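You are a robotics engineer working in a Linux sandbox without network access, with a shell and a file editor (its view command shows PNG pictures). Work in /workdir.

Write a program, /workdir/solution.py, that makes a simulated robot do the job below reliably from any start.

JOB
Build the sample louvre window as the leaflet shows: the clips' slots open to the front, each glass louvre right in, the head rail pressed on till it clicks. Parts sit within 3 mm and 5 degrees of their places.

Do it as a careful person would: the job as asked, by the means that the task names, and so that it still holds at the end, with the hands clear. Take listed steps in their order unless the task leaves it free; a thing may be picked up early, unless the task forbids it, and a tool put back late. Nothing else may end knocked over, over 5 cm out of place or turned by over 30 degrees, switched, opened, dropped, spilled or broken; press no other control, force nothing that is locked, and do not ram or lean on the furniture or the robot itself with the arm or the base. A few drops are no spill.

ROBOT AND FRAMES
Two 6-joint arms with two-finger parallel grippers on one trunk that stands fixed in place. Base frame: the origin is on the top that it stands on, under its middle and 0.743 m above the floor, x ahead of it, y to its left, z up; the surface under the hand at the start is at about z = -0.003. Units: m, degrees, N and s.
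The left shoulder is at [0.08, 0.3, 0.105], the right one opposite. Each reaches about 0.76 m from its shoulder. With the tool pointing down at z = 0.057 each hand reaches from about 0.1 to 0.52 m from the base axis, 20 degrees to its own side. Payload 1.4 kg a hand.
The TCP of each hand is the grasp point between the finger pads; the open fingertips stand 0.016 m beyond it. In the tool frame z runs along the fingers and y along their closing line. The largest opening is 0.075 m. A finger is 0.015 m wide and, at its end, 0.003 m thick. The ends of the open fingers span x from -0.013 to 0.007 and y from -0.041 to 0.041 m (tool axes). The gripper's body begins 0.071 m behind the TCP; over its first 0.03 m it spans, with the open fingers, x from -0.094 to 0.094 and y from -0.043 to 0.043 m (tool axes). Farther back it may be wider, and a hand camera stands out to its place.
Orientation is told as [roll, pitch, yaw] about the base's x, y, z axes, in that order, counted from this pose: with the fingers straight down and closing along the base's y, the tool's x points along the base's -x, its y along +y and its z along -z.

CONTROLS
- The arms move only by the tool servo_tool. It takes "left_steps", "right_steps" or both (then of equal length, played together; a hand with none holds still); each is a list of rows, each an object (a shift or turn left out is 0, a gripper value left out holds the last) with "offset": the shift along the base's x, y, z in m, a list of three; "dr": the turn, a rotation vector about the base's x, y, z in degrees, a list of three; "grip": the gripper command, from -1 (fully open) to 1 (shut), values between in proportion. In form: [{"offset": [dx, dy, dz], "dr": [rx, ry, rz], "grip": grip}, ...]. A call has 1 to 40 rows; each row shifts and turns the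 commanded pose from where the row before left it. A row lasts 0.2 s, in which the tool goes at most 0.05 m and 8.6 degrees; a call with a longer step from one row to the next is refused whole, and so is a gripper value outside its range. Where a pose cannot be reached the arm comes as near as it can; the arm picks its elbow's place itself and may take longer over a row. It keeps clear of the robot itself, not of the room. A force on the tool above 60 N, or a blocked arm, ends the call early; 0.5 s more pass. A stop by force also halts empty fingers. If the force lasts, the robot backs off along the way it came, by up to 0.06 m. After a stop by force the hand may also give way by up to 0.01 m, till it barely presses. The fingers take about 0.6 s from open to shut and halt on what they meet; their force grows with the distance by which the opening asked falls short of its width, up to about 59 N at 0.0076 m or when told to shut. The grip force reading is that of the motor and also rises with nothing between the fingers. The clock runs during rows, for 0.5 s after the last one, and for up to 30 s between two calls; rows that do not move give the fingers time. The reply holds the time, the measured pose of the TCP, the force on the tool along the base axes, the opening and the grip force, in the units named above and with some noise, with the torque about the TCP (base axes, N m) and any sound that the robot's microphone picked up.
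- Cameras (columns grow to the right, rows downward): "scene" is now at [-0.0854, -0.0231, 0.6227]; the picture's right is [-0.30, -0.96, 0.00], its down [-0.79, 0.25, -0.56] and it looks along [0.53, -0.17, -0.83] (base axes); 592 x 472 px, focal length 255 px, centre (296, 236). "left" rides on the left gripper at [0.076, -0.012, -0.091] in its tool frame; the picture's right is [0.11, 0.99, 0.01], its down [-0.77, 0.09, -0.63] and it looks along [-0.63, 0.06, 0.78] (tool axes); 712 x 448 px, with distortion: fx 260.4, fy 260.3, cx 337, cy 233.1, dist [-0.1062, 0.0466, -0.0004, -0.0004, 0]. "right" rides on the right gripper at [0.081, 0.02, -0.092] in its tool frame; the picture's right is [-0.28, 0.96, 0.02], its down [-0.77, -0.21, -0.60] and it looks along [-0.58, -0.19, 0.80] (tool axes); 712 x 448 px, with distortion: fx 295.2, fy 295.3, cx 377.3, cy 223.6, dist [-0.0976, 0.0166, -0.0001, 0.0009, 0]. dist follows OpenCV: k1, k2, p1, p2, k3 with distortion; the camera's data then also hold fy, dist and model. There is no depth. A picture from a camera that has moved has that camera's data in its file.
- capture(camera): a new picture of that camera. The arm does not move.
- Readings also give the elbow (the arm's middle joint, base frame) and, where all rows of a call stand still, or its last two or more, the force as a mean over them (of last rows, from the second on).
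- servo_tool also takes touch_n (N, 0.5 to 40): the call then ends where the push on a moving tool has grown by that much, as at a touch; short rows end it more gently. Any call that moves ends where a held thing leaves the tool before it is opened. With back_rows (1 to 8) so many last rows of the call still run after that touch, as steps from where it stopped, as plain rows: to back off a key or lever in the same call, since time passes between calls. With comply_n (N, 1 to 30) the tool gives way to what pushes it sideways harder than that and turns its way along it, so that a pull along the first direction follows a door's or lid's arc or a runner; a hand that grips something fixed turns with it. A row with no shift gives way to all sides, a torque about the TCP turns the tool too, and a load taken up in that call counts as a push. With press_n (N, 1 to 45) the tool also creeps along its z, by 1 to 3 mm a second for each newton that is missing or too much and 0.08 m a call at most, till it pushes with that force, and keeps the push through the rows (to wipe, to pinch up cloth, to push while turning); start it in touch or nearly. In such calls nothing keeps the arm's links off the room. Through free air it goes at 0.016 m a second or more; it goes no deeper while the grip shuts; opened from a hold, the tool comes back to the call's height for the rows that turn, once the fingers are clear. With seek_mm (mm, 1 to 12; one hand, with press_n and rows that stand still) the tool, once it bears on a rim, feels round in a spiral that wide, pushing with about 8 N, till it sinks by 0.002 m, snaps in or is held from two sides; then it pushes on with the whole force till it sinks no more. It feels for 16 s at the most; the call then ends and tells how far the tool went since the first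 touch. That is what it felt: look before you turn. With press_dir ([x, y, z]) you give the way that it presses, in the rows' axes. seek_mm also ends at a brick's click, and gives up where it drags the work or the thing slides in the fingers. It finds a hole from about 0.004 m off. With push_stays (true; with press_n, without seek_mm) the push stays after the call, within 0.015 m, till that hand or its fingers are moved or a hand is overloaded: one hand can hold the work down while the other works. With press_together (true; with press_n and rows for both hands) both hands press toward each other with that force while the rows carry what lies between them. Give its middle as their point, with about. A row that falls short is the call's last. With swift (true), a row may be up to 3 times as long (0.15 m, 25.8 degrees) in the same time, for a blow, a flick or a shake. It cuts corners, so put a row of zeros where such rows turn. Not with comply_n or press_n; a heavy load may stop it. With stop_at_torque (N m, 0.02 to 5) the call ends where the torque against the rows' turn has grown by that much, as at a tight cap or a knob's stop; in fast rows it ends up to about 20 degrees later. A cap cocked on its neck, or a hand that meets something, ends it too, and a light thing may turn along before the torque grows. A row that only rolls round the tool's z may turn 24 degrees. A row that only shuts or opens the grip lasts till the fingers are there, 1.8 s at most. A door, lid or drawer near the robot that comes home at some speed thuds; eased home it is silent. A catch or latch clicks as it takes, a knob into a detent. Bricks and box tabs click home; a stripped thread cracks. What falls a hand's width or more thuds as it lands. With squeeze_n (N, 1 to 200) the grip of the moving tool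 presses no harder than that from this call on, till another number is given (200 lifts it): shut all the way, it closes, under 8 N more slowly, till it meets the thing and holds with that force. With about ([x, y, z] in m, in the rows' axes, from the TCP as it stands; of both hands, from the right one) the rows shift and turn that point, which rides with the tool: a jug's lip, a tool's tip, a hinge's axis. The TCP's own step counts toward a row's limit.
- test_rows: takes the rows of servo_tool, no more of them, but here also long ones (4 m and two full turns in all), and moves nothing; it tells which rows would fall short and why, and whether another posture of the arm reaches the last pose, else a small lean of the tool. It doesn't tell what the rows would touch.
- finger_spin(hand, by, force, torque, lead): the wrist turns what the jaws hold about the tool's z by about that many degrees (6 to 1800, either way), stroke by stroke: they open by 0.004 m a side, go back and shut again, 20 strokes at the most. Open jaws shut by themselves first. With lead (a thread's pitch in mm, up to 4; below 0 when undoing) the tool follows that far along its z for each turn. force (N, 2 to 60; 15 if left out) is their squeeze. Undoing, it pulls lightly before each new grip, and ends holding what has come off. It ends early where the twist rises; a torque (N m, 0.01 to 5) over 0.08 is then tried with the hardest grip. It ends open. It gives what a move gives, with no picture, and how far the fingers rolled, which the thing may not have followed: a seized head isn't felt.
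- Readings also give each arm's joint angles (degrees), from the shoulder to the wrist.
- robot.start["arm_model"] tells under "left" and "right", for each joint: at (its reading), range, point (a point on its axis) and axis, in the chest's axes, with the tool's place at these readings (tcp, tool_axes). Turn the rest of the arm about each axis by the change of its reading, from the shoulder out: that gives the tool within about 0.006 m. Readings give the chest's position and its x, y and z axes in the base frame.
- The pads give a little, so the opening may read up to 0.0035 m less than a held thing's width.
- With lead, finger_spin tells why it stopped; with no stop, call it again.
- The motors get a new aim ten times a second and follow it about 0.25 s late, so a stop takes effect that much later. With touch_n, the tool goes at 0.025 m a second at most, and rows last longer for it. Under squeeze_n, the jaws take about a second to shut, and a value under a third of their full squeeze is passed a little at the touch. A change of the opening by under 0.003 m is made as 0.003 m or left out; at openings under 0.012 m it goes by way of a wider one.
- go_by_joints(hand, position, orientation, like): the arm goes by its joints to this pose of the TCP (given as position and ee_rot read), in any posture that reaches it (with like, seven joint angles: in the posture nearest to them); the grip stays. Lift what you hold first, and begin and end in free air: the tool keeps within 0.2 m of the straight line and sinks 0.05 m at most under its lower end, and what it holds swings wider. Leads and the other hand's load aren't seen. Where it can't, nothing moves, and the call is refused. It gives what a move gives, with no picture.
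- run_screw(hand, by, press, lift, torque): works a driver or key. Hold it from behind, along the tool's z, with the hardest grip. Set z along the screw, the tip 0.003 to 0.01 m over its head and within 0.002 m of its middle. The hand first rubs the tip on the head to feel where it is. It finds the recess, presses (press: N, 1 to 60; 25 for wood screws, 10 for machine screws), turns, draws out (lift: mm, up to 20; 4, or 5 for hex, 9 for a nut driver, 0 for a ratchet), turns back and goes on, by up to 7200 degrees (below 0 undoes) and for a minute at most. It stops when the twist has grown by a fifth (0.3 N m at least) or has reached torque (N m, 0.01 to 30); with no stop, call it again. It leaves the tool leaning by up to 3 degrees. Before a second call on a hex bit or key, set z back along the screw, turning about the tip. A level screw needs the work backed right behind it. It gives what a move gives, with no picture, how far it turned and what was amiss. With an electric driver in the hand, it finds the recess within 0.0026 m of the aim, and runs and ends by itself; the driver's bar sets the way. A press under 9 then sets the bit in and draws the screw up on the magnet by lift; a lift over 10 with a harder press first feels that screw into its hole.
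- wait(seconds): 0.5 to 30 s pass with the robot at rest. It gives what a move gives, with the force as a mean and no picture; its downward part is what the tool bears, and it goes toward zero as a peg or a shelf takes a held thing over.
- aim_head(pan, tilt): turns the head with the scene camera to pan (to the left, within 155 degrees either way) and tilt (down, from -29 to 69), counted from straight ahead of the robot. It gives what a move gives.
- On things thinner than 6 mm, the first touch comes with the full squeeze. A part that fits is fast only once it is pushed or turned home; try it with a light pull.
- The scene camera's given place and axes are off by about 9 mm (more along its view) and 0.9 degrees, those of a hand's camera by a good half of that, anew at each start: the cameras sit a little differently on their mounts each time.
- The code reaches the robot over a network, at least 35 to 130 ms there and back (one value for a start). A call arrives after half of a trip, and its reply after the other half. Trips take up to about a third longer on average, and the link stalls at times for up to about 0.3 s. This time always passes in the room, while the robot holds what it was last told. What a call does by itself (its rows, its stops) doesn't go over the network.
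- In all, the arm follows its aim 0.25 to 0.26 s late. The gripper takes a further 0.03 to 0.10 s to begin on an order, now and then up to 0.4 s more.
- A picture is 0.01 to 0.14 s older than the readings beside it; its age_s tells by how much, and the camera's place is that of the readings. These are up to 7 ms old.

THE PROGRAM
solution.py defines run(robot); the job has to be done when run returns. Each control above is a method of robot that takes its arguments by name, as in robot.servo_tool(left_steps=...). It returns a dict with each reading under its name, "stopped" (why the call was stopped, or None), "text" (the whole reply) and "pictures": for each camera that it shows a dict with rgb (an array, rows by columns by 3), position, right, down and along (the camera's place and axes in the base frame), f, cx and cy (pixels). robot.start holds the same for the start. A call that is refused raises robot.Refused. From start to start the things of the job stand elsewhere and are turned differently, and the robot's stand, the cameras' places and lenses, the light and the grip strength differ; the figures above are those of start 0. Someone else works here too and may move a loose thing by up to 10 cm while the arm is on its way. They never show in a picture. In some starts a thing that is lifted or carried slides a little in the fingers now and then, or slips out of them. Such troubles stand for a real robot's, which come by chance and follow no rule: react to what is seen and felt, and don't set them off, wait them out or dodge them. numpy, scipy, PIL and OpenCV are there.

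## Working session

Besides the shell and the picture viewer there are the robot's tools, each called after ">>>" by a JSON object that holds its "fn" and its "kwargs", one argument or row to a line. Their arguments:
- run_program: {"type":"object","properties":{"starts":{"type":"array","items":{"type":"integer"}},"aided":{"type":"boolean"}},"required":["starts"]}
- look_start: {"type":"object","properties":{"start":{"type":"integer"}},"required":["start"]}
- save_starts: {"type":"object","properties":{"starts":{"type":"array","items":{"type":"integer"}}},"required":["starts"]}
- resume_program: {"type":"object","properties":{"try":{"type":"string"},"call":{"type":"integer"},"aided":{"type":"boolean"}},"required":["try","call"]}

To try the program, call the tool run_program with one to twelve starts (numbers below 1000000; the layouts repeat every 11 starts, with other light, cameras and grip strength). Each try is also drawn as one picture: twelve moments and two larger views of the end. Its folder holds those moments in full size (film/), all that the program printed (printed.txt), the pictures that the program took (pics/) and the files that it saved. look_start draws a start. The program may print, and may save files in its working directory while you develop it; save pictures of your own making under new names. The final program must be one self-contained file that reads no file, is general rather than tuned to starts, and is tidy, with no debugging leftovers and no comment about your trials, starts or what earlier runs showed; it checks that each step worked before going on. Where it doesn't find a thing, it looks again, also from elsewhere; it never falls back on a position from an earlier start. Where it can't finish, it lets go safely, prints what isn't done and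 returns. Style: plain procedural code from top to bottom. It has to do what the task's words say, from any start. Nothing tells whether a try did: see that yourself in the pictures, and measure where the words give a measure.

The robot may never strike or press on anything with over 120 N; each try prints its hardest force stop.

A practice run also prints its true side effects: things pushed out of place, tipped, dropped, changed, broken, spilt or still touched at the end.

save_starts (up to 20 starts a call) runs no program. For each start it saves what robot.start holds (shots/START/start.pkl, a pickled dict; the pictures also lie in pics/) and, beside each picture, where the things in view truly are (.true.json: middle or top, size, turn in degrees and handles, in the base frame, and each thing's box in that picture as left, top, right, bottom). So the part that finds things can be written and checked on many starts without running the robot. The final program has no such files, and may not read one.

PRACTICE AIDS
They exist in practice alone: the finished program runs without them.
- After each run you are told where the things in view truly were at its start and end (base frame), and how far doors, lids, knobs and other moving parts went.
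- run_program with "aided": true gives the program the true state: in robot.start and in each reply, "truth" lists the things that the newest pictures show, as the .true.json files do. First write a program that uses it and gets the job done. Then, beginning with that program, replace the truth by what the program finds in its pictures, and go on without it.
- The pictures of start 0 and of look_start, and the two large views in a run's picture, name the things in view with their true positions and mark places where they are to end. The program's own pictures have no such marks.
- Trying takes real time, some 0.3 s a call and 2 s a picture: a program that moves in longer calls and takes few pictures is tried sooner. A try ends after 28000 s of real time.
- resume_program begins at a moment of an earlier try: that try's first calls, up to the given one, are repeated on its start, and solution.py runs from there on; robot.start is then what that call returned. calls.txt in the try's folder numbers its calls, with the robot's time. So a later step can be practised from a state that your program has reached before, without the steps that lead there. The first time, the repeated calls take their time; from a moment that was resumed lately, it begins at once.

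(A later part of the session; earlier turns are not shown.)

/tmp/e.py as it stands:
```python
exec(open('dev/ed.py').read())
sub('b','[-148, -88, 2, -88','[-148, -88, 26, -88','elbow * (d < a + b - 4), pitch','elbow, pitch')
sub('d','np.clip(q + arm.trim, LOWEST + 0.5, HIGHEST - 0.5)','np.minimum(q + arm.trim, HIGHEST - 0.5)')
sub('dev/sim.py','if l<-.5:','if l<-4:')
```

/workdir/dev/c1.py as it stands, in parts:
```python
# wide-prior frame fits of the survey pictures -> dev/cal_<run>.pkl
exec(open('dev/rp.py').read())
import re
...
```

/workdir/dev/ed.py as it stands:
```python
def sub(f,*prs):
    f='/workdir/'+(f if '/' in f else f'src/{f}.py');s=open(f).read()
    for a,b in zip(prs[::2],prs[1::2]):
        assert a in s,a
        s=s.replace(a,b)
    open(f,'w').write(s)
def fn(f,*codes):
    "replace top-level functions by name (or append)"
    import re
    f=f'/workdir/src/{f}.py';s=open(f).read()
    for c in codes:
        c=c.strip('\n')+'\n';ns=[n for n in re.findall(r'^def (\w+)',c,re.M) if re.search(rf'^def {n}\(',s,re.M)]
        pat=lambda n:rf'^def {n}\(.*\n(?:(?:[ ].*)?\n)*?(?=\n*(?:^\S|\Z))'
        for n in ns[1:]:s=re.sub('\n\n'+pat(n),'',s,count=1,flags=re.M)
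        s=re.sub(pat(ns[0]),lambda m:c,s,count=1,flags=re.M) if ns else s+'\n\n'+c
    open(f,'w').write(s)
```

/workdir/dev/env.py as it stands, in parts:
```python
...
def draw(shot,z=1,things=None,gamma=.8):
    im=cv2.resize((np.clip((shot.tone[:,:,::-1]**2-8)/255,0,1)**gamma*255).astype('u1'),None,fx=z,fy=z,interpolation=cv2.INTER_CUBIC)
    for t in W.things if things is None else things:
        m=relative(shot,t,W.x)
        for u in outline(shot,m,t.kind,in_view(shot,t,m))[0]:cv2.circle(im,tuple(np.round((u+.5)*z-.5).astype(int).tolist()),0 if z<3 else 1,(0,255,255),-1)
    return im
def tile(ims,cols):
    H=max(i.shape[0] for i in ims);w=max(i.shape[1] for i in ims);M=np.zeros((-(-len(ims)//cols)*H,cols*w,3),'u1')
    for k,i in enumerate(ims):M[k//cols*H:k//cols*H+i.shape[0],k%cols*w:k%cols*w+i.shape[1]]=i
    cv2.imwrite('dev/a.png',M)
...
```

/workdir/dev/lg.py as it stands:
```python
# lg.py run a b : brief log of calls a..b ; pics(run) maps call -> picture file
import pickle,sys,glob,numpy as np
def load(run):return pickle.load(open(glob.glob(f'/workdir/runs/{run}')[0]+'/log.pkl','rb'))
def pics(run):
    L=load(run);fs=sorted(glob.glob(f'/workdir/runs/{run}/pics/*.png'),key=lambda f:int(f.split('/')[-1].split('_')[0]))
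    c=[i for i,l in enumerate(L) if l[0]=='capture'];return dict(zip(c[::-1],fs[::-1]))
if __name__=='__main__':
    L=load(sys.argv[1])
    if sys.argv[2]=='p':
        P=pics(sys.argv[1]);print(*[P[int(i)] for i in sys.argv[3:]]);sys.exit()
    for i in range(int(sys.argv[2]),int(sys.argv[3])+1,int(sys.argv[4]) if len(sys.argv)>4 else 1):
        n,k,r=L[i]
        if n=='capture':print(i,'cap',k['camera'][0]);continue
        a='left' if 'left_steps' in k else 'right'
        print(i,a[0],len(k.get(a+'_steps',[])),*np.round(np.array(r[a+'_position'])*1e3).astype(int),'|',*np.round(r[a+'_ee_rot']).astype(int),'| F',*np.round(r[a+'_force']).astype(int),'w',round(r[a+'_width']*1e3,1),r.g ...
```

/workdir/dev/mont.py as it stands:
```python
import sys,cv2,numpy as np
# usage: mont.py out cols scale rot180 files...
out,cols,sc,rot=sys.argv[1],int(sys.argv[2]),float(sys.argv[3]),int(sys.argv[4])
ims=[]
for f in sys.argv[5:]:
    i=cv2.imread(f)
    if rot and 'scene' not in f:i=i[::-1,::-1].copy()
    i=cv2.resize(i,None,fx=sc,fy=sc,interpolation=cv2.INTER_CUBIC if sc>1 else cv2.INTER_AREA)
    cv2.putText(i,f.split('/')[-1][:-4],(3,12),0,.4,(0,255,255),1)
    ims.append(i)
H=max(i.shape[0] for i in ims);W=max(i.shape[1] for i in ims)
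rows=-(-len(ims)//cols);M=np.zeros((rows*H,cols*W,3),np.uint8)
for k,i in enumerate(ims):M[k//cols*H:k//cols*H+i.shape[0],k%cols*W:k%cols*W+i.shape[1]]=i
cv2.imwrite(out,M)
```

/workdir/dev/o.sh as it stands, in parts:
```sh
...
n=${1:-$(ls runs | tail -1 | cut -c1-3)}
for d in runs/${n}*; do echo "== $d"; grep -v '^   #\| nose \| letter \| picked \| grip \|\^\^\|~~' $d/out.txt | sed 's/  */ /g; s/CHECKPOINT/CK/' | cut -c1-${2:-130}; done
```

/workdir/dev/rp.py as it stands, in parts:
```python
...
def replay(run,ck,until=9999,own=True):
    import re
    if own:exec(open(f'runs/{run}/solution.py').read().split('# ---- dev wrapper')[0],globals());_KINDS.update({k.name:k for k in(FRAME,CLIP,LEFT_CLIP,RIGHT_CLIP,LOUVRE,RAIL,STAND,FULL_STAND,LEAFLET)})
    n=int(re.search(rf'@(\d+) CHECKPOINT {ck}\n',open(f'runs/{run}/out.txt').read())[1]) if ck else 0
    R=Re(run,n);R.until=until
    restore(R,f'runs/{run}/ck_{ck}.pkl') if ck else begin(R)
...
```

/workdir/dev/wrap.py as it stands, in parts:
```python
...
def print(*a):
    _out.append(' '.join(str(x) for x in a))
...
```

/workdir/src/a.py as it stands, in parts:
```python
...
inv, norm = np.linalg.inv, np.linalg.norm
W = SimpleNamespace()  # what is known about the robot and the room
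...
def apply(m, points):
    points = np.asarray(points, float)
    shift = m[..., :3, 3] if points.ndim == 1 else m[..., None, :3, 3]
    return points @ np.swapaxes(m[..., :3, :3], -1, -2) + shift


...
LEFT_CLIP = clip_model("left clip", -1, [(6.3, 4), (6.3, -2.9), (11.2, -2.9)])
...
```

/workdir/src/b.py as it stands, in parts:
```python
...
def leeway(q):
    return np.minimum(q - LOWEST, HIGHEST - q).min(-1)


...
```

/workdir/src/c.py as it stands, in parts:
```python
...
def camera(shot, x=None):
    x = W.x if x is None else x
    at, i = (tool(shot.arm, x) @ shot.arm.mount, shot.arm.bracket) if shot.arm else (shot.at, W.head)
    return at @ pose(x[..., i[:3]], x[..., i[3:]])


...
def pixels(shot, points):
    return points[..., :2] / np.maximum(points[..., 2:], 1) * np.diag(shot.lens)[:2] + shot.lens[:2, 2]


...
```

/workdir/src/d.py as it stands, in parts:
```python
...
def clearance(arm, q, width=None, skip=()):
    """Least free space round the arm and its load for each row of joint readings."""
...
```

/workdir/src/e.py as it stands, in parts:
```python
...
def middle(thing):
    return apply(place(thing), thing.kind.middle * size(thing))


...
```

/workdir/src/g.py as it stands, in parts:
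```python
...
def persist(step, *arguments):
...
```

View /workdir/dev/a.png

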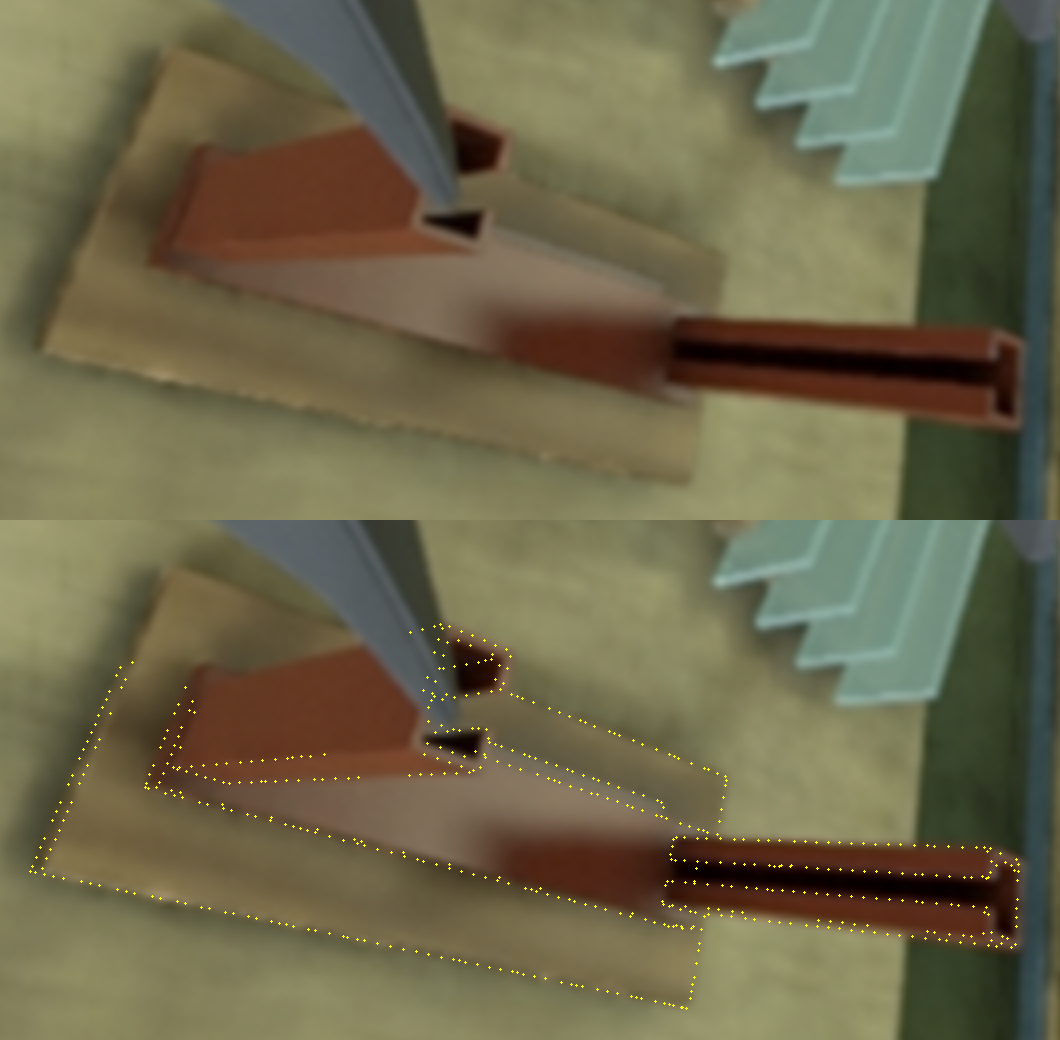

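```bash
cd /workdir && cat > dev/x.sh <<'E'
# x.sh run a b : notes between calls a and b, on one line
awk -v a=$2 -v b=$3 '{if($1~/^[#@]/)n=substr($1,2)+0; if(n>=a&&n<=b)print}' runs/$1/out.txt | sed 's/  */ /g' | cut -c1-110 | tr '\n' ';'; echo
E
sh dev/x.sh 036_start54 155 200; python dev/lg.py 036_start54 156 200 | grep -v cap;  python dev/mont.py dev/a.png 3 0.65 1 $(python - <<'E'
import sys;sys.path.insert(0,'dev');import lg
P=lg.pics('036_start54');print(*[P[i] for i in sorted(P) if 176<=i<=186 or 193<=i<=194][:6])
E
)
```

```text
 #155 r frame80 m0.57 n191 s0; #155 r right c141 m0.64 n122 s0; #156 l frame80 m0.72 n801 s0; #156 l right c141 m0.74 n86 s1; @156 proud right clip [ -0.64 -0.29 -11.59 0.16 0.18 0.01]; !! 158 ['thud']; #160 l frame80 m0.71 n815 s0; #160 l right c141 m0.73 n103 s1; @160 seated right clip [-0.21 0.19 -0.14 0.05 -0.34 0.43]; @161 CHECKPOINT R0; #164 l louvre153 m0.79 n174 s1; @166 picked louvre 5.8999999999999995 [ 0.66 -0.02 -0.24 0.11 0.16 0.03]; #168 l louvre153 m0.92 n120 s1; @168 grip [-0.53 0.13 -0.87 -0.45 0.24 -0. ]; #172 l frame80 m0.64 n554 s1; #172 l louvre153 m0.88 n121 s0; #173 r frame80 m0.54 n630 s2; #173 r louvre153 m0.91 n162 s0; #175 l frame80 m0.68 n519 s0; #175 l louvre153 m0.90 n122 s0; #176 r frame80 m0.51 n590 s0; #176 r louvre153 m0.81 n190 s2; @178 nearest [ 0.75 0.12 0.22 -0.03 -0.09 -0.01]; #181 l frame80 m0.66 n389 s1; #181 l louvre153 m0.92 n122 s0; #182 r frame80 m0.52 n441 s0; #182 r louvre153 m0.70 n215 s3; @182 proud louvre [ 1.16 0.62 -7.75 -0.11 0.15 -0.41]; !! 183 ['left hand out of reach, approached as far as the arm can']; #184 l frame80 m0.63 n377 s1; #184 l louvre153 m0.93 n121 s0; #185 r frame80 m0.51 n434 s0; #185 r louvre153 m0.72 n206 s2; @185 proud louvre [-1.23 1.12 26.96 -0.18 0.3 -0.13]; !!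 186 ['left hand out of reach, approached as far as the arm can']; #187 l frame80 m0.56 n324 s1; #187 l louvre153 m0.96 n122 s0; #188 r frame80 m0.52 n436 s0; #188 r louvre153 m0.75 n218 s2; @188 proud louvre [-1.45 9.39 22.16 0.87 0.22 -0.45]; !! 189 ['left hand out of reach, approached as far as the arm can']; #190 l frame80 m0.57 n321 s1; #190 l louvre153 m0.95 n121 s0; #191 r frame80 m0.51 n434 s0; #191 r louvre153 m0.72 n228 s2; @191 proud louvre [-1.51 16.06 20.58 2.28 0.02 -0.39]; !! 192 ['left hand out of reach, approached as far as the arm can']; #195 r frame80 m0.51 n441 s0; #195 r louvre153 m0.19 n230 s69; #198 r frame80 m0.54 n639 s1; #198 r louvre153 m0.30 n268 s89; !! 199 ['left hand out of reach, approached as far as the arm can'];
157 r 15 285 -206 146 | 1 -44 25 | F 0 0 2 w 44.5 
158 r 1 285 -206 146 | 1 -44 25 | F 0 0 0 w 60.5 thud
159 r 10 276 -212 260 | 1 -44 26 | F -1 0 0 w 60.5 
161 l 16 316 234 374 | 1 -56 -17 | F 0 -1 1 w 75.0 
162 l 1 315 235 373 | 2 -55 -17 | F 1 0 0 w 28.2 
163 l 13 376 200 117 | 1 -3 -24 | F 0 -1 1 w 28.2 
165 l 6 375 198 69 | 2 -4 -24 | F 3 -1 2 w 28.2 
166 l 1 375 199 68 | 2 -3 -24 | F 0 0 1 w 5.9 
167 l 5 375 200 109 | 2 -3 -24 | F 0 0 -3 w 5.9 
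169 l 27 334 -75 139 | -60 -5 27 | F 0 0 -2 w 5.9 
170 r 17 334 -140 194 | -14 7 93 | F -1 -2 -2 w 60.5 
174 l 6 336 -91 126 | -60 -5 26 | F -2 1 -2 w 5.9 
177 l 3 337 -95 124 | -59 -5 26 | F -2 2 -2 w 5.9 
178 l 2 338 -94 122 | -59 -5 26 | F -4 4 -3 w 5.9 
179 l 40 345 -116 112 | -59 -4 24 | F -1 1 -3 w 5.9 
180 l 11 351 -120 106 | -59 -3 23 | F -2 1 -3 w 5.9 
183 l 14 353 -125 104 | -59 -3 23 | F -2 1 -2 w 5.9 
186 l 14 356 -132 108 | -60 -3 23 | F -2 2 -3 w 5.9 
189 l 14 358 -136 113 | -62 -3 23 | F -3 4 -3 w 5.9 
192 l 2 358 -136 113 | -62 -3 23 | F -2 3 -3 w 5.9 
193 l 1 360 -138 117 | -62 -3 22 | F -2 2 -2 w 26.1 
194 l 6 348 -99 152 | -64 -4 23 | F 5 -5 -2 w 26.0 
196 l 24 326 226 406 | -2 -55 -20 | F 0 -1 0 w 25.7 
197 r 6 343 -126 165 | -10 24 114 | F -1 -1 1 w 60.5 
199 l 8 329 214 431 | -5 -57 -21 | F -2 0 -6 w 25.7 
200 r 6 355 -150 186 | -8 12 116 | F 0 0 -1 w 60.5 
```

View /workdir/dev/a.png

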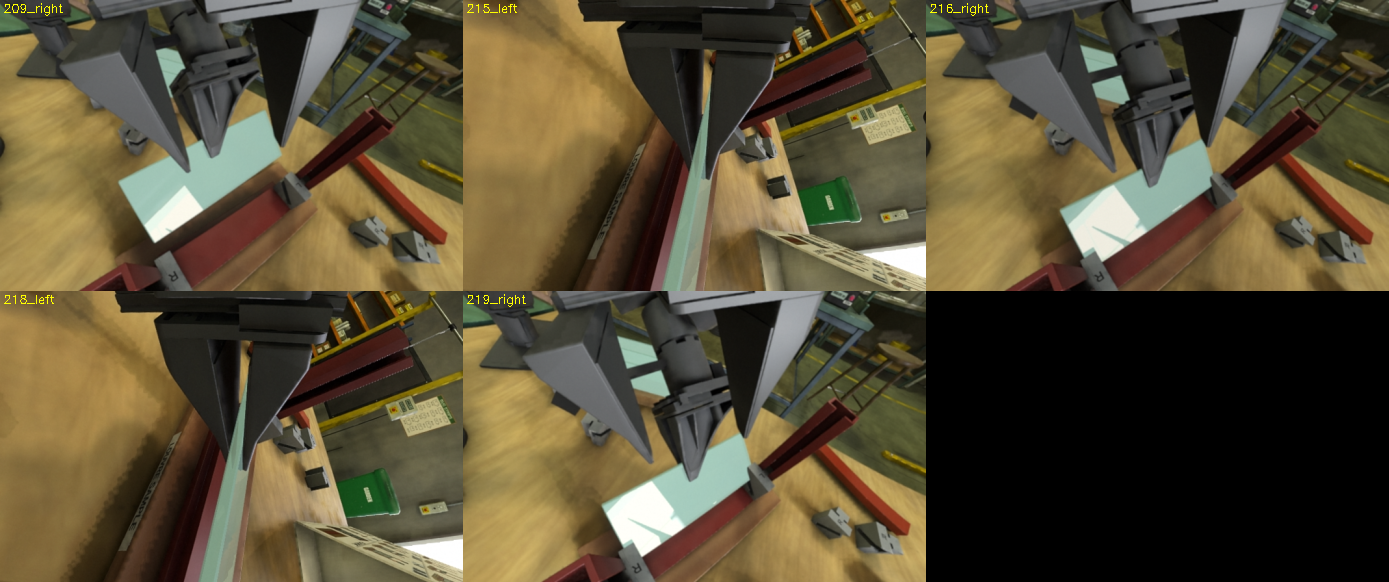

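```bash
cd /workdir && python - <<'E'
import sys,glob;sys.path.insert(0,'dev');import lg
L=lg.load('036_start54')
for i in(183,186,189,192,199):
    r=L[i][2];print(i,[(k,v) for k,v in r.items() if 'reach' in k][0][1],r['left_joint angles'],r['time_s'])
print(L[183][2]['text'][-520:]);print(L[180][2]['time_s'])
S={}
for d in sorted(glob.glob('runs/0*/log.pkl')):
    for n,k,r in lg.load(d.split('/')[1]):
        for a in r:
            if len(a)>24:S.setdefault(''.join(c for c in a if not c.isdigit()),[]).append((d[5:8],r[a]))
for k,v in S.items():print(len(v),k,v[-1])
E
```

```text
183 row 7 (row 7: the arm would meet the other arm; short by 0.003 m and 0.0 degrees) [45.3, 19.4, 0.0, 113.4, -10.2, 72.9, 76.2] 407.5
186 row 4 (row 4: the arm would meet the other arm; short by 0.003 m and 0.0 degrees) [45.7, 20.5, 0.0, 111.9, -11.0, 72.8, 76.4] 409.8
189 row 1 (row 1: the arm would meet the other arm; short by 0.012 m and 2.0 degrees) [45.7, 20.9, 0.0, 111.6, -12.6, 72.4, 76.9] 411.6
192 row 1 (row 1: the arm would meet the other arm; short by 0.005 m and 1.0 degrees) [45.7, 20.9, 0.0, 111.6, -12.6, 72.4, 76.9] 413.3
199 row 1 (row 1: joint 4 at its end (1 is at the shoulder); short by 0.008 m and 1.0 degrees) [10.2, -2.3, 0.0, 39.5, 87.2, 75.8, -6.0] 425.5
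hort by 0.003 m and 0.0 degrees)
right_position: [0.3342, -0.14, 0.1943]
right_ee_rot: [-13.9, 7.4, 92.7]
right_force: [-0.8, -2.0, -1.6]
right_wrist_torque: [0.04, 0.02, -0.03]
right_width: 0.0605
right_gripper_force: 0.1
right_joint angles: [43.9, 10.5, 0.0, 80.0, 83.7, 104.6, -50.5]
right_elbow: [0.109, -0.2529, 0.365]
left joints allow a turn about the tool's z of: [0.0, -40.0]
chest position: [-0.0001, 0.0002, 0.1051]
chest axes: [[1.0, 0.0, 0.0], [0.0, 1.0, 0.0], [0.0, 0.0, 1.0]]
head pan, tilt: [-15.1, 55.0]
404.7Traceback (most recent call last):
  File "<stdin>", line 8, in <module>
ValueError: too many values to unpack (expected 3)
```

```bash
cd /workdir && grep -c thud runs/02[1-8]*/out.txt runs/036*/out.txt | grep -v ':0' | tr '\n' ' '; grep -h -B1 -A4 thud runs/028*/out.txt | grep -v '#' | grep 'thud\|CHECK' | tr '\n' ' '; grep -h 'side effects' runs/028*/printed.txt | cut -c1-200; sh dev/x.sh 036_start58 104 175
```

```text
runs/028_start45/out.txt:1 runs/028_start47/out.txt:1 runs/028_start48/out.txt:1 runs/036_start54/out.txt:1   !! 972 ['thud, thud']   !! 156 ['thud']   @159 CHECKPOINT R0   !! 109 ['thud']   @112 CHECKPOINT R0  #104 r frame80 m0.59 n715 s2; @104 dragged [ 2.27 -1.53 0.07 -0.01 0. -1.01]; @104 CHECKPOINT frame; #107 r left cl104 m0.78 n241 s2; @109 picked left clip 46.9 [ 1.04 -1.14 1.28 -0.16 -0.2 -0.32]; #111 r left cl104 m0.72 n234 s3; @111 grip [-1.52 -0.06 -2.8 -0.14 -0.4 0.01];Trying again: the left clip did not get to the frame; #114 r left cl104 m0.74 n237 s0; #115 l frame80 m0.68 n135 s5; #117 s frame80 m0.80 n238 s1; #120 r left cl104 m0.73 n236 s0; #125 r left cl104 m0.82 n242 s1; #129 r left cl104 m0.78 n237 s1; @131 picked left clip 46.9 [ 0.43 -2.4 -0.16 -0.32 -0.36 0.01]; #133 r left cl104 m0.76 n235 s3; @133 grip [ 0. -0.05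 -1.74 -0.15 -0.32 -0.36];Trying again: the left clip did not get to the frame; #136 r left cl104 m0.76 n237 s0; #137 l frame80 m0.68 n126 s3; #139 s frame80 m0.81 n241 s0; #142 r left cl104 m0.74 n237 s0; #147 r left cl104 m0.80 n246 s1; #151 r left cl104 m0.08 n239 s2; @151 search left clip [119.51 142.89 16.29]; #152 l frame80 m0.68 n137 s3; @152 cands []; @153 cands [0.96]; #153 r left cl104 m0.72 n300 s1; @155 cands []; #158 l frame80 m0.96 n44 s4; @158 cands []; #162 s frame80 m0.81 n497 s0; @162 cands [0.7]; #162 s left cl104 m0.63 n45 s16; @164 cands []; @166 cands [0.96 0.71 0.78]; #166 l left cl104 m0.75 n123 s1; @168 cands [0.64]; #168 l left cl104 m0.54 n71 s7; @168 letter [0 0]; #170 r left cl104 m0.20 n240 s4; #172 l frame80 m0.65 n355 s4; @172 cands []; #174 l frame80 m0.71 n75 s1; @174 cands [1.08 0.73]; #174 l left cl104 m0.81 n166 s1;
```

```bash
cd /workdir && cat > /tmp/r.py <<'E'
exec(open('dev/rp.py').read())
replay('036_start58','frame',179);ims={}
def note(*a):pass
_t=take
def take(a):
    s=_t(a);i=len(W.robot.log)-1
    if i in(153,155,166,168,170,176):
        ims[i]=draw(s,.7,[]);u=pixels(s,apply(inv(camera(s)),middle([t for t in W.things if t.number==104][0])))*.7;cv2.circle(ims[i],(int(u[0]),int(u[1])),4,(0,255,255));print(i,camera(s)[:3,3],middle([t for t in W.things if t.number==104][0]))
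    return s
_tr=travel
def travel(a,g):
    r=_tr(a,g)
    if not r:print('travel',g,leeway(g),clearance(a,g[None]))
    return r
try:persist(fit_clip,LEFT_CLIP,0)
except End:pass
tile([i[::-1,::-1] for i in ims.values()],3)
E
python /tmp/r.py; sh dev/x.sh 036_start58 176 207
```

```text
travel [19.83 43.15 13.93 96.01 87.62  6.01] -12.065019625509397 [8.43]
Trying again: the left clip did not get to the frame
travel [19.72 43.07 13.94 96.01 87.54  6.11] -12.064985937277784 [9.35]
Trying again: the left clip did not get to the frame
153 [130.06  -8.99 107.83] [119.51 142.89  16.29]
155 [ 91.47  94.27 234.66] [ 69.78 107.51  16.35]
166 [238.16 107.11 245.63] [119.51 142.89  16.29]
168 [ 85.52 138.02 228.69] [ 70.73 109.99  16.29]
170 [  45.24 -436.74  171.55] [  -9.82 -349.37   13.06]
176 [ 72.56 126.55 217.01] [ 69.75 108.19  16.27]
 @176 cands []; #178 r frame80 m0.71 n50 s1; @178 cands [0.73]; #178 r left cl104 m0.55 n129 s13; #180 r frame80 m0.50 n455 s1; @180 cands []; @182 cands []; #184 r frame80 m0.63 n183 s4; @184 cands [0.73 0.71]; #184 r left cl104 m0.50 n100 s6; @186 cands []; #188 r frame80 m0.65 n443 s1; @188 cands []; @190 cands []; #192 r frame80 m0.73 n427 s1; @192 cands []; #194 r frame80 m0.58 n76 s5; @194 cands []; @196 cands []; #198 r frame80 m0.59 n39 s1; @198 cands []; #200 r frame80 m0.52 n302 s4; @200 cands []; @203 cands []; @205 cands [];The window is not finished: the left clip is not to be found. Not fitted: head rail, right clip, left clip, ri;cpu 116 real 547 calls 208;
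```

View /workdir/dev/a.png

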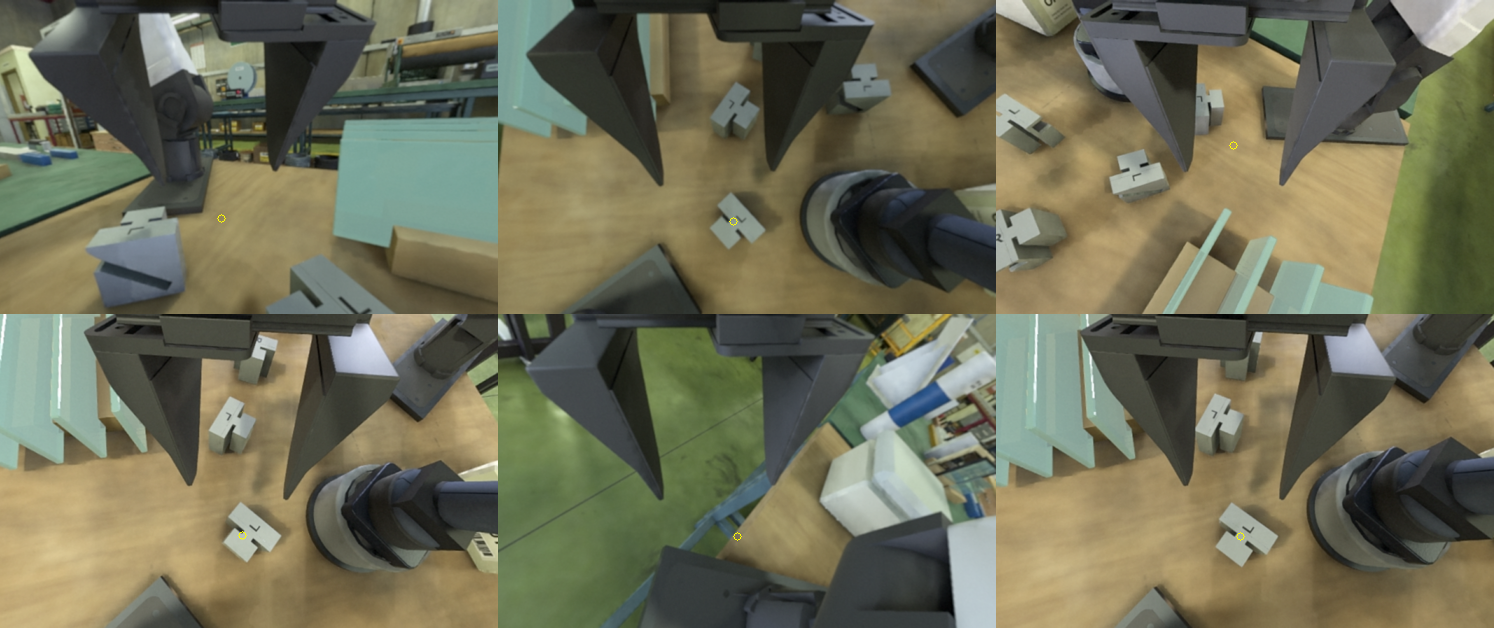

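```bash
cd /workdir && cat > /tmp/r.py <<'E'
exec(open('dev/rp.py').read())
replay('036_start58','frame',169);ims=[]
def note(*a):pass
_f=find;_fit=fit
def find(shot,kind,face=np.eye(4),*a,**k):
    r=_f(shot,kind,face,*a,**k);i=len(W.robot.log)-1
    if i in(155,168):
        print(i,[(round(float(x[0]),2),*x[1][:2,3].round().astype(int).tolist()) for x in r])
        if face[2,2]>.9:ims.append(np.uint8(np.dstack([shot.to_edge.min(0)==0,*shot.colours['grey']])*255)[::-1,::-1])
    return r
def fit(*a):
    f=_fit(*a)
    if len(W.robot.log)-1 in(155,168) and f:print(' fit',a[1].kind.name,round(f.match,2),f.count)
    return f
try:persist(fit_clip,LEFT_CLIP,0)
except End:pass
tile(ims,2)
E
python /tmp/r.py
```

```text
Trying again: the left clip did not get to the frame
Trying again: the left clip did not get to the frame
155 [(0.3, 79, -267), (0.24, 98, -224)]
155 [(0.34, 97, -222), (0.23, 98, -256)]
155 [(0.4, 75, -196), (0.35, 97, -223)]
155 [(0.39, 69, -224), (0.28, 75, -264)]
155 [(0.39, 75, -280), (0.38, 69, -225)]
 fit left clip 0.39 162
 fit left clip 0.27 216
 fit left clip 0.34 187
 fit left clip 0.29 230
 fit left clip 0.43 182
 fit left clip 0.4 129
 fit left clip 0.5 81
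 fit left clip 0.35 204
168 [(0.29, 10, -330), (0.24, 87, -310)]
168 [(0.31, 11, -322), (0.25, 86, -266)]
168 [(0.28, 10, -329), (0.28, 87, -282)]
168 [(0.27, -6, -342), (0.24, -3, -312)]
168 [(0.31, -5, -345), (0.26, 6, -315)]
 fit left clip 0.97 26
 fit left clip 0.3 37
 fit left clip 0.96 26
 fit left clip 0.35 29
 fit left clip 0.55 76
 fit left clip 0.49 56
 fit left clip 0.39 112
 fit left clip 0.54 71
```

```bash
cd /workdir && wc -l src/*.py && cat src/e.py
```

```text
  183 src/a.py
  203 src/b.py
  275 src/c.py
  197 src/d.py
  247 src/e.py
  343 src/f.py
  287 src/g.py
 1735 total


# ------------------------------------------------------------------ finding the things


class Trouble(Exception):
    """A step that has failed and may be tried again."""


class Lost(Exception):
    """A thing that is nowhere to be seen."""


def of_kind(*kinds):
    return [t for t in W.things if any(t.kind is kind for kind in kinds)]


def spare(*kinds):
    return [t for t in of_kind(*kinds) if t.on is not W.frame]


def middle(thing):
    return apply(place(thing), thing.kind.middle * size(thing))


def raise_arms():
    for arm in W.arms:
        x, y, _ = tool(arm)[:3, 3] - arm.shoulder
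        glide(arm, *[aloft(arm, np.degrees(np.arctan2(y, x)), np.hypot(x, y), height, tilt)
                     for height, tilt in ((160, 8), (240, 28), (360, 52))])
        rest(arm)


def tones(shot, thing, points):
    """The picture's logarithmic colours at points of a thing, and which of them are in view."""
    m, lens = relative(shot, thing, W.x), camera(shot)
    at = pixels(shot, apply(m, points))
    seen = (in_picture(shot, at) & ~behind_boxes(thing.kind.boxes[:2], points, inv(m)[:3, 3])
            & ~covered(apply(place(thing), points * size()), lens[:3, 3], [thing]))
    tone = cv2.remap(shot.tone, np.float32([at]), None, cv2.INTER_LINEAR, borderMode=cv2.BORDER_REPLICATE)
    return 2 * np.log(tone[0]), seen


def read_letter(shot, clip):
    """The kind of a clip by the letter on its top, or None if that can't be read."""
    points, fits = grid(np.arange(3.5, 14, 0.5), np.arange(-6, 6.6, 0.5), 20), []
    tone, seen = tones(shot, clip, points)
    level = np.c_[points[:, :2], np.ones(len(points))]
    ink = level @ np.linalg.lstsq(level, tone[:, 1], rcond=None)[0] - tone[:, 1]
    blur = 0.4 + 0.5 * norm(camera(shot)[:3, 3] - middle(clip)) / shot.lens[0, 0]
    for kind in (LEFT_CLIP, RIGHT_CLIP):
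        stroke = np.linspace(kind.letter[:-1], kind.letter[1:], 15).reshape(-1, 2)
        fits.append(max(
            np.corrcoef(ink, np.exp(-(cdist(points[:, :2] + d, stroke).min(1) / blur) ** 2 / 2))[0, 1]
            for d in grid((-0.7, 0, 0.7), (-0.7, 0, 0.7))) if seen.all() and ink.std() > 0.02 else 0)
    note("letter", np.round(fits, 2))  # dev
    if max(fits) > 0.72 and abs(fits[0] - fits[1]) > 0.17:
        return (LEFT_CLIP, RIGHT_CLIP)[np.argmax(fits)]
    return None


def nose_evidence(shot):
    """Above zero if the sill's nose is on the side where the estimate has it."""
    evidence = 0
    for side in (-1, 1):
        rows = [tones(shot, W.frame, grid(range(-90, 91, 6), side * y, z))
                for y, z in ((28, 19), (38, 16), (10, 32))]
        seen = np.all([row[1] for row in rows], 0)
        if seen.sum() > 8:
            nose, base, sill = (np.median(row[0][seen] @ (1, -1, 0)) for row in rows)
            evidence -= side * (np.clip((nose - base) / max(sill - base, 0.1), 0, 1) - 0.5)
    note("nose", round(evidence, 2))  # dev
    return evidence


def adopt(shot, kind, at, sigmas):
    """Adds a thing that was found, if its edges bear it out."""
    thing = new_thing(kind, None, at, sigmas)
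    if observe(shot, thing) and (kind is not CLIP or read_letter(shot, thing)):
        return thing
    W.things.pop()
    W.x, W.cov = W.x[:-6], W.cov[:-6, :-6]
    return None


def find_big_things():
    """Finds the frame, the louvres' stand and the rail from the head; returns hints of clips."""
    for pan, tilt in ((-15, 55), (0, 45), (-30, 45), (15, 60)):
        W.robot.aim_head(pan=pan, tilt=tilt)
        shot = take(None)
        for kind in (FRAME, FULL_STAND, RAIL):
            for rate, at in [] if of_kind(kind) else find(shot, kind):
                if rate > 0.25 and adopt(shot, kind, at, loose(12, 3)):
                    break
        if len(W.things) == 3:
            W.frame, W.stand, W.rail = (of_kind(kind)[0] for kind in (FRAME, FULL_STAND, RAIL))
            return shot
    raise Lost("the frame, the louvres and the head rail were not all found")


def find_leaflet(views):
    """Adds the leaflet, so that the arms keep clear of it, where its print fits all these pictures."""
    points = grid(range(-204, 205, 17), 0, range(5, 300, 15))
    pattern = (box_distance(LEAFLET_INK, points) < 0) * 1.0
    pattern = (pattern - pattern.mean()) / pattern.var() / len(points)

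    def standing(tries):
        return place(None) @ spin(Z, tries[:, 2], tries[:, :3] * (1, 1, 0)) @ spin(X, -30)

    def contrast(tries):
        at = apply(standing(tries), points * tries[:, 3, None, None])
        return np.mean([lookup(shot, shot.ink, pixels(shot, apply(inv(lens), at))) @ pattern
                        for shot, lens in views], 0)

    tries = W.random.uniform((150, -700, 90, 0.9), (800, -300, 200, 1.1), (30000, 4))
    for keep in (300, 200, 100, 50, 25, 10, 5, 1):
        rates = np.concatenate([contrast(part) for part in np.array_split(tries, 20)])
        best = tries[np.argsort(-rates)[:keep]]
        tries = np.r_[best, np.resize(best, (1500, 4)) + W.random.normal(0, (7, 7, 1.5, 0.015), (1500, 4))]
    note("leaflet", round(rates.max(), 2), best[0])  # dev
    if rates.max() > 0.25:
        leaflet = new_thing(LEAFLET, None, standing(best)[0], loose(8, 2))
        leaflet.size = unknowns([0.02])[0]
        W.x[leaflet.size] = np.log(best[0, 3])


def study(shot):
    """Checks the known things in a picture of the survey and adds the clips that are new in it."""
    if shot is None or observe(shot, W.frame) is False:
        return
    for thing in W.things:
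        if thing is not W.frame and thing.kind is not LEAFLET:
            observe(shot, thing)
    W.front += nose_evidence(shot)
    if len(of_kind(LEFT_CLIP, RIGHT_CLIP)) < 8:
        for rate, at in find(shot, CLIP, most=5):
            close = norm(at[:3, 3] - camera(shot)[:3, 3]) < 1.3 * shot.lens[0, 0]
            if rate > 0.3 and close and room(at[None, :3, 3], 0)[0] > 10:
                clip = adopt(shot, CLIP, at, loose(4, 4))
                if clip:
                    clip.kind = read_letter(shot, clip)


def survey():
    """Finds all things and, by seeing them from many sides, the errors of both arms."""
    raise_arms()
    shot = find_big_things()
    hints = [at[:3, 3] for rate, at in find(shot, CLIP, most=12)]
    W.front, W.unseen, views = 0, 50, []
    for _ in range(5):
        study(look(W.left, middle(W.frame), 320, Y + Z, thing=W.frame, whim=3000))
    for x, y, dx in grid((430, 280, 600), (-540, -400), (0.3, -0.1)):
        shot = None if of_kind(LEAFLET) else look(W.left, (x, y, 100), 560, (dx, 1, 0.6), 25)
        if shot:
            study(shot)
            views.append((shot, camera(shot)))
            if len(views) > 1:
                find_leaflet(views[-2:])
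    for distance in (260, 200):
        study(look(W.left, middle(W.stand), distance, thing=W.stand, whim=300))
    rest(W.left)
    for distance in (380, 380, 340, 300, 300):
        study(look(W.right, middle(W.frame), distance, cone=55, thing=W.frame, whim=3000))
    study(look(W.right, middle(W.rail), 280, thing=W.rail))
    for spot in hints[:9] + list(grid((600, 450, 150, 300, 750), (-300, -100, -450, 80), 20)):
        clips = of_kind(LEFT_CLIP, RIGHT_CLIP)
        if len(clips) < 8 and room(spot[None], 0)[0] > 10:
            study(look(W.right, spot, 220, whim=30))
    if W.front < 0:
        W.frame.pose = W.frame.pose @ spin(Z, 180)
    W.stand.kind, W.unseen = STAND, -50
    for y in STAND_SLOTS:
        new_thing(LOUVRE, W.stand, place(W.stand) @ pose(np.array([0, y, 43]) * size()), (1, 0.7, 0.3, 1, 0.2, 0.3))
    feet = [apply(place(t), t.kind.corners * size(t) * (0.6 if t is W.rail else 1))[:, :2]
            for t in of_kind(FRAME, STAND, RAIL, LEFT_CLIP, RIGHT_CLIP, LEAFLET)]
    W.top = cv2.convexHull(np.float32(np.vstack(feet + [grid(0, (-380, 350))])))
    rest(W.right)


def views_round(spot):
    """Pictures of a place, of its surroundings and then of the whole table."""
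    yield from map(take, W.arms)
    near = spot * (1, 1, 0) + grid((0, -90, 90), (0, -90, 90), 20)
    for i, point in enumerate(np.r_[near, grid((300, 500, 120, 680), (-350, -150, 50, -500, 200), 20)]):
        arm = W.left if point[1] > 50 else W.right
        if i == 2:
            rest(W.left), rest(W.right)
            yield take(None)
        yield look(arm, point, 250, cone=60, whim=60)


def close_look(thing, distance, side=Z, cone=50):
    """A picture of a thing by the nearer hand, or else the other one, or None."""
    at, across = middle(thing), place(thing)[:3, 0] * (thing.kind.radius > 60)
    shots = (look(arm, at, distance, side, cone, thing, 60, across) for arm in W.arms[::1 if at[1] > 50 else -1])
    return next(filter(None, shots), None)


def turn_letter_out(clip):
    """Settles which end of a clip, whose outline is known, bears its letter. False if it is another clip."""
    for _ in range(4):
        end = place(clip)[:3, 2]
        shot = end[2] > -0.5 and close_look(clip, 190, end + 0.9 * Z, 35 + 25 * end[2])
        if shot and not observe(shot, clip, loose(3, 3)):
            return False
        if shot and read_letter(shot, clip):
            return read_letter(shot, clip) is clip.kind
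        clip.pose = clip.pose @ spin(X, 180)
    clip.pose = clip.pose @ spin(X, 180)
    return place(clip)[2, 2] < -0.5


def make_out(shot, thing, last):
    """Puts a lost thing where it fits this picture best. False if it fits nowhere."""
    kind, witness, merits = CLIP if hasattr(thing.kind, "letter") else thing.kind, thing, []
    if thing is W.stand:
        kind, witness = loaded_stand([t.pose[1, 3] / size() for t in whole(thing)[1:]]), whole(thing)[1]
    if thing is not W.frame:
        observe(shot, W.frame)
    put(thing, None, pose(-1000 * Z), loose(4, 4))
    for rate, at in [f for face in kind.faces[:5] for f in find(shot, kind, face) if f[0] > 0.25]:
        if len(kind.faces) == 1 and at[:3, 0] @ last[:3, 0] < 0:
            at = at @ spin(Z, 180)
        put(thing, None, at, loose(5, 4))
        fitted = fit(shot, witness, *expect(shot, witness)[:2])
        if fitted and fitted.count > 50 and fitted.match > 0.55:
            merits.append((fitted.match + rate / 3 + 0.04 * at[2, 2], at))
    note("cands", np.round([m[0] for m in merits], 2))  # dev
    put(thing, None, max(merits, key=lambda merit: merit[0])[1] if merits else last, loose(5, 4))
    return bool(merits) and observe(shot, thing)


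def search(thing):
    """Finds a thing again that isn't where it was thought to be."""
    note("search", thing.kind.name, middle(thing))  # dev
    thing = W.stand if thing.on is W.stand else thing
    last = place(thing)
    for shot in () if thing.kind is LOUVRE else filter(None, views_round(middle(thing))):
        if make_out(shot, thing, last):
            shot = close_look(thing, 170 + thing.kind.radius, cone=65)
            if shot and make_out(shot, thing, last) and (
                    not hasattr(thing.kind, "letter") or read_letter(shot, thing) is thing.kind
                    or turn_letter_out(thing)):
                note("found", middle(thing), turn_of(place(thing)))  # dev
                return
    put(thing, None, last, loose(4, 4))
    raise Lost("the " + thing.kind.name + " is not to be found")
```

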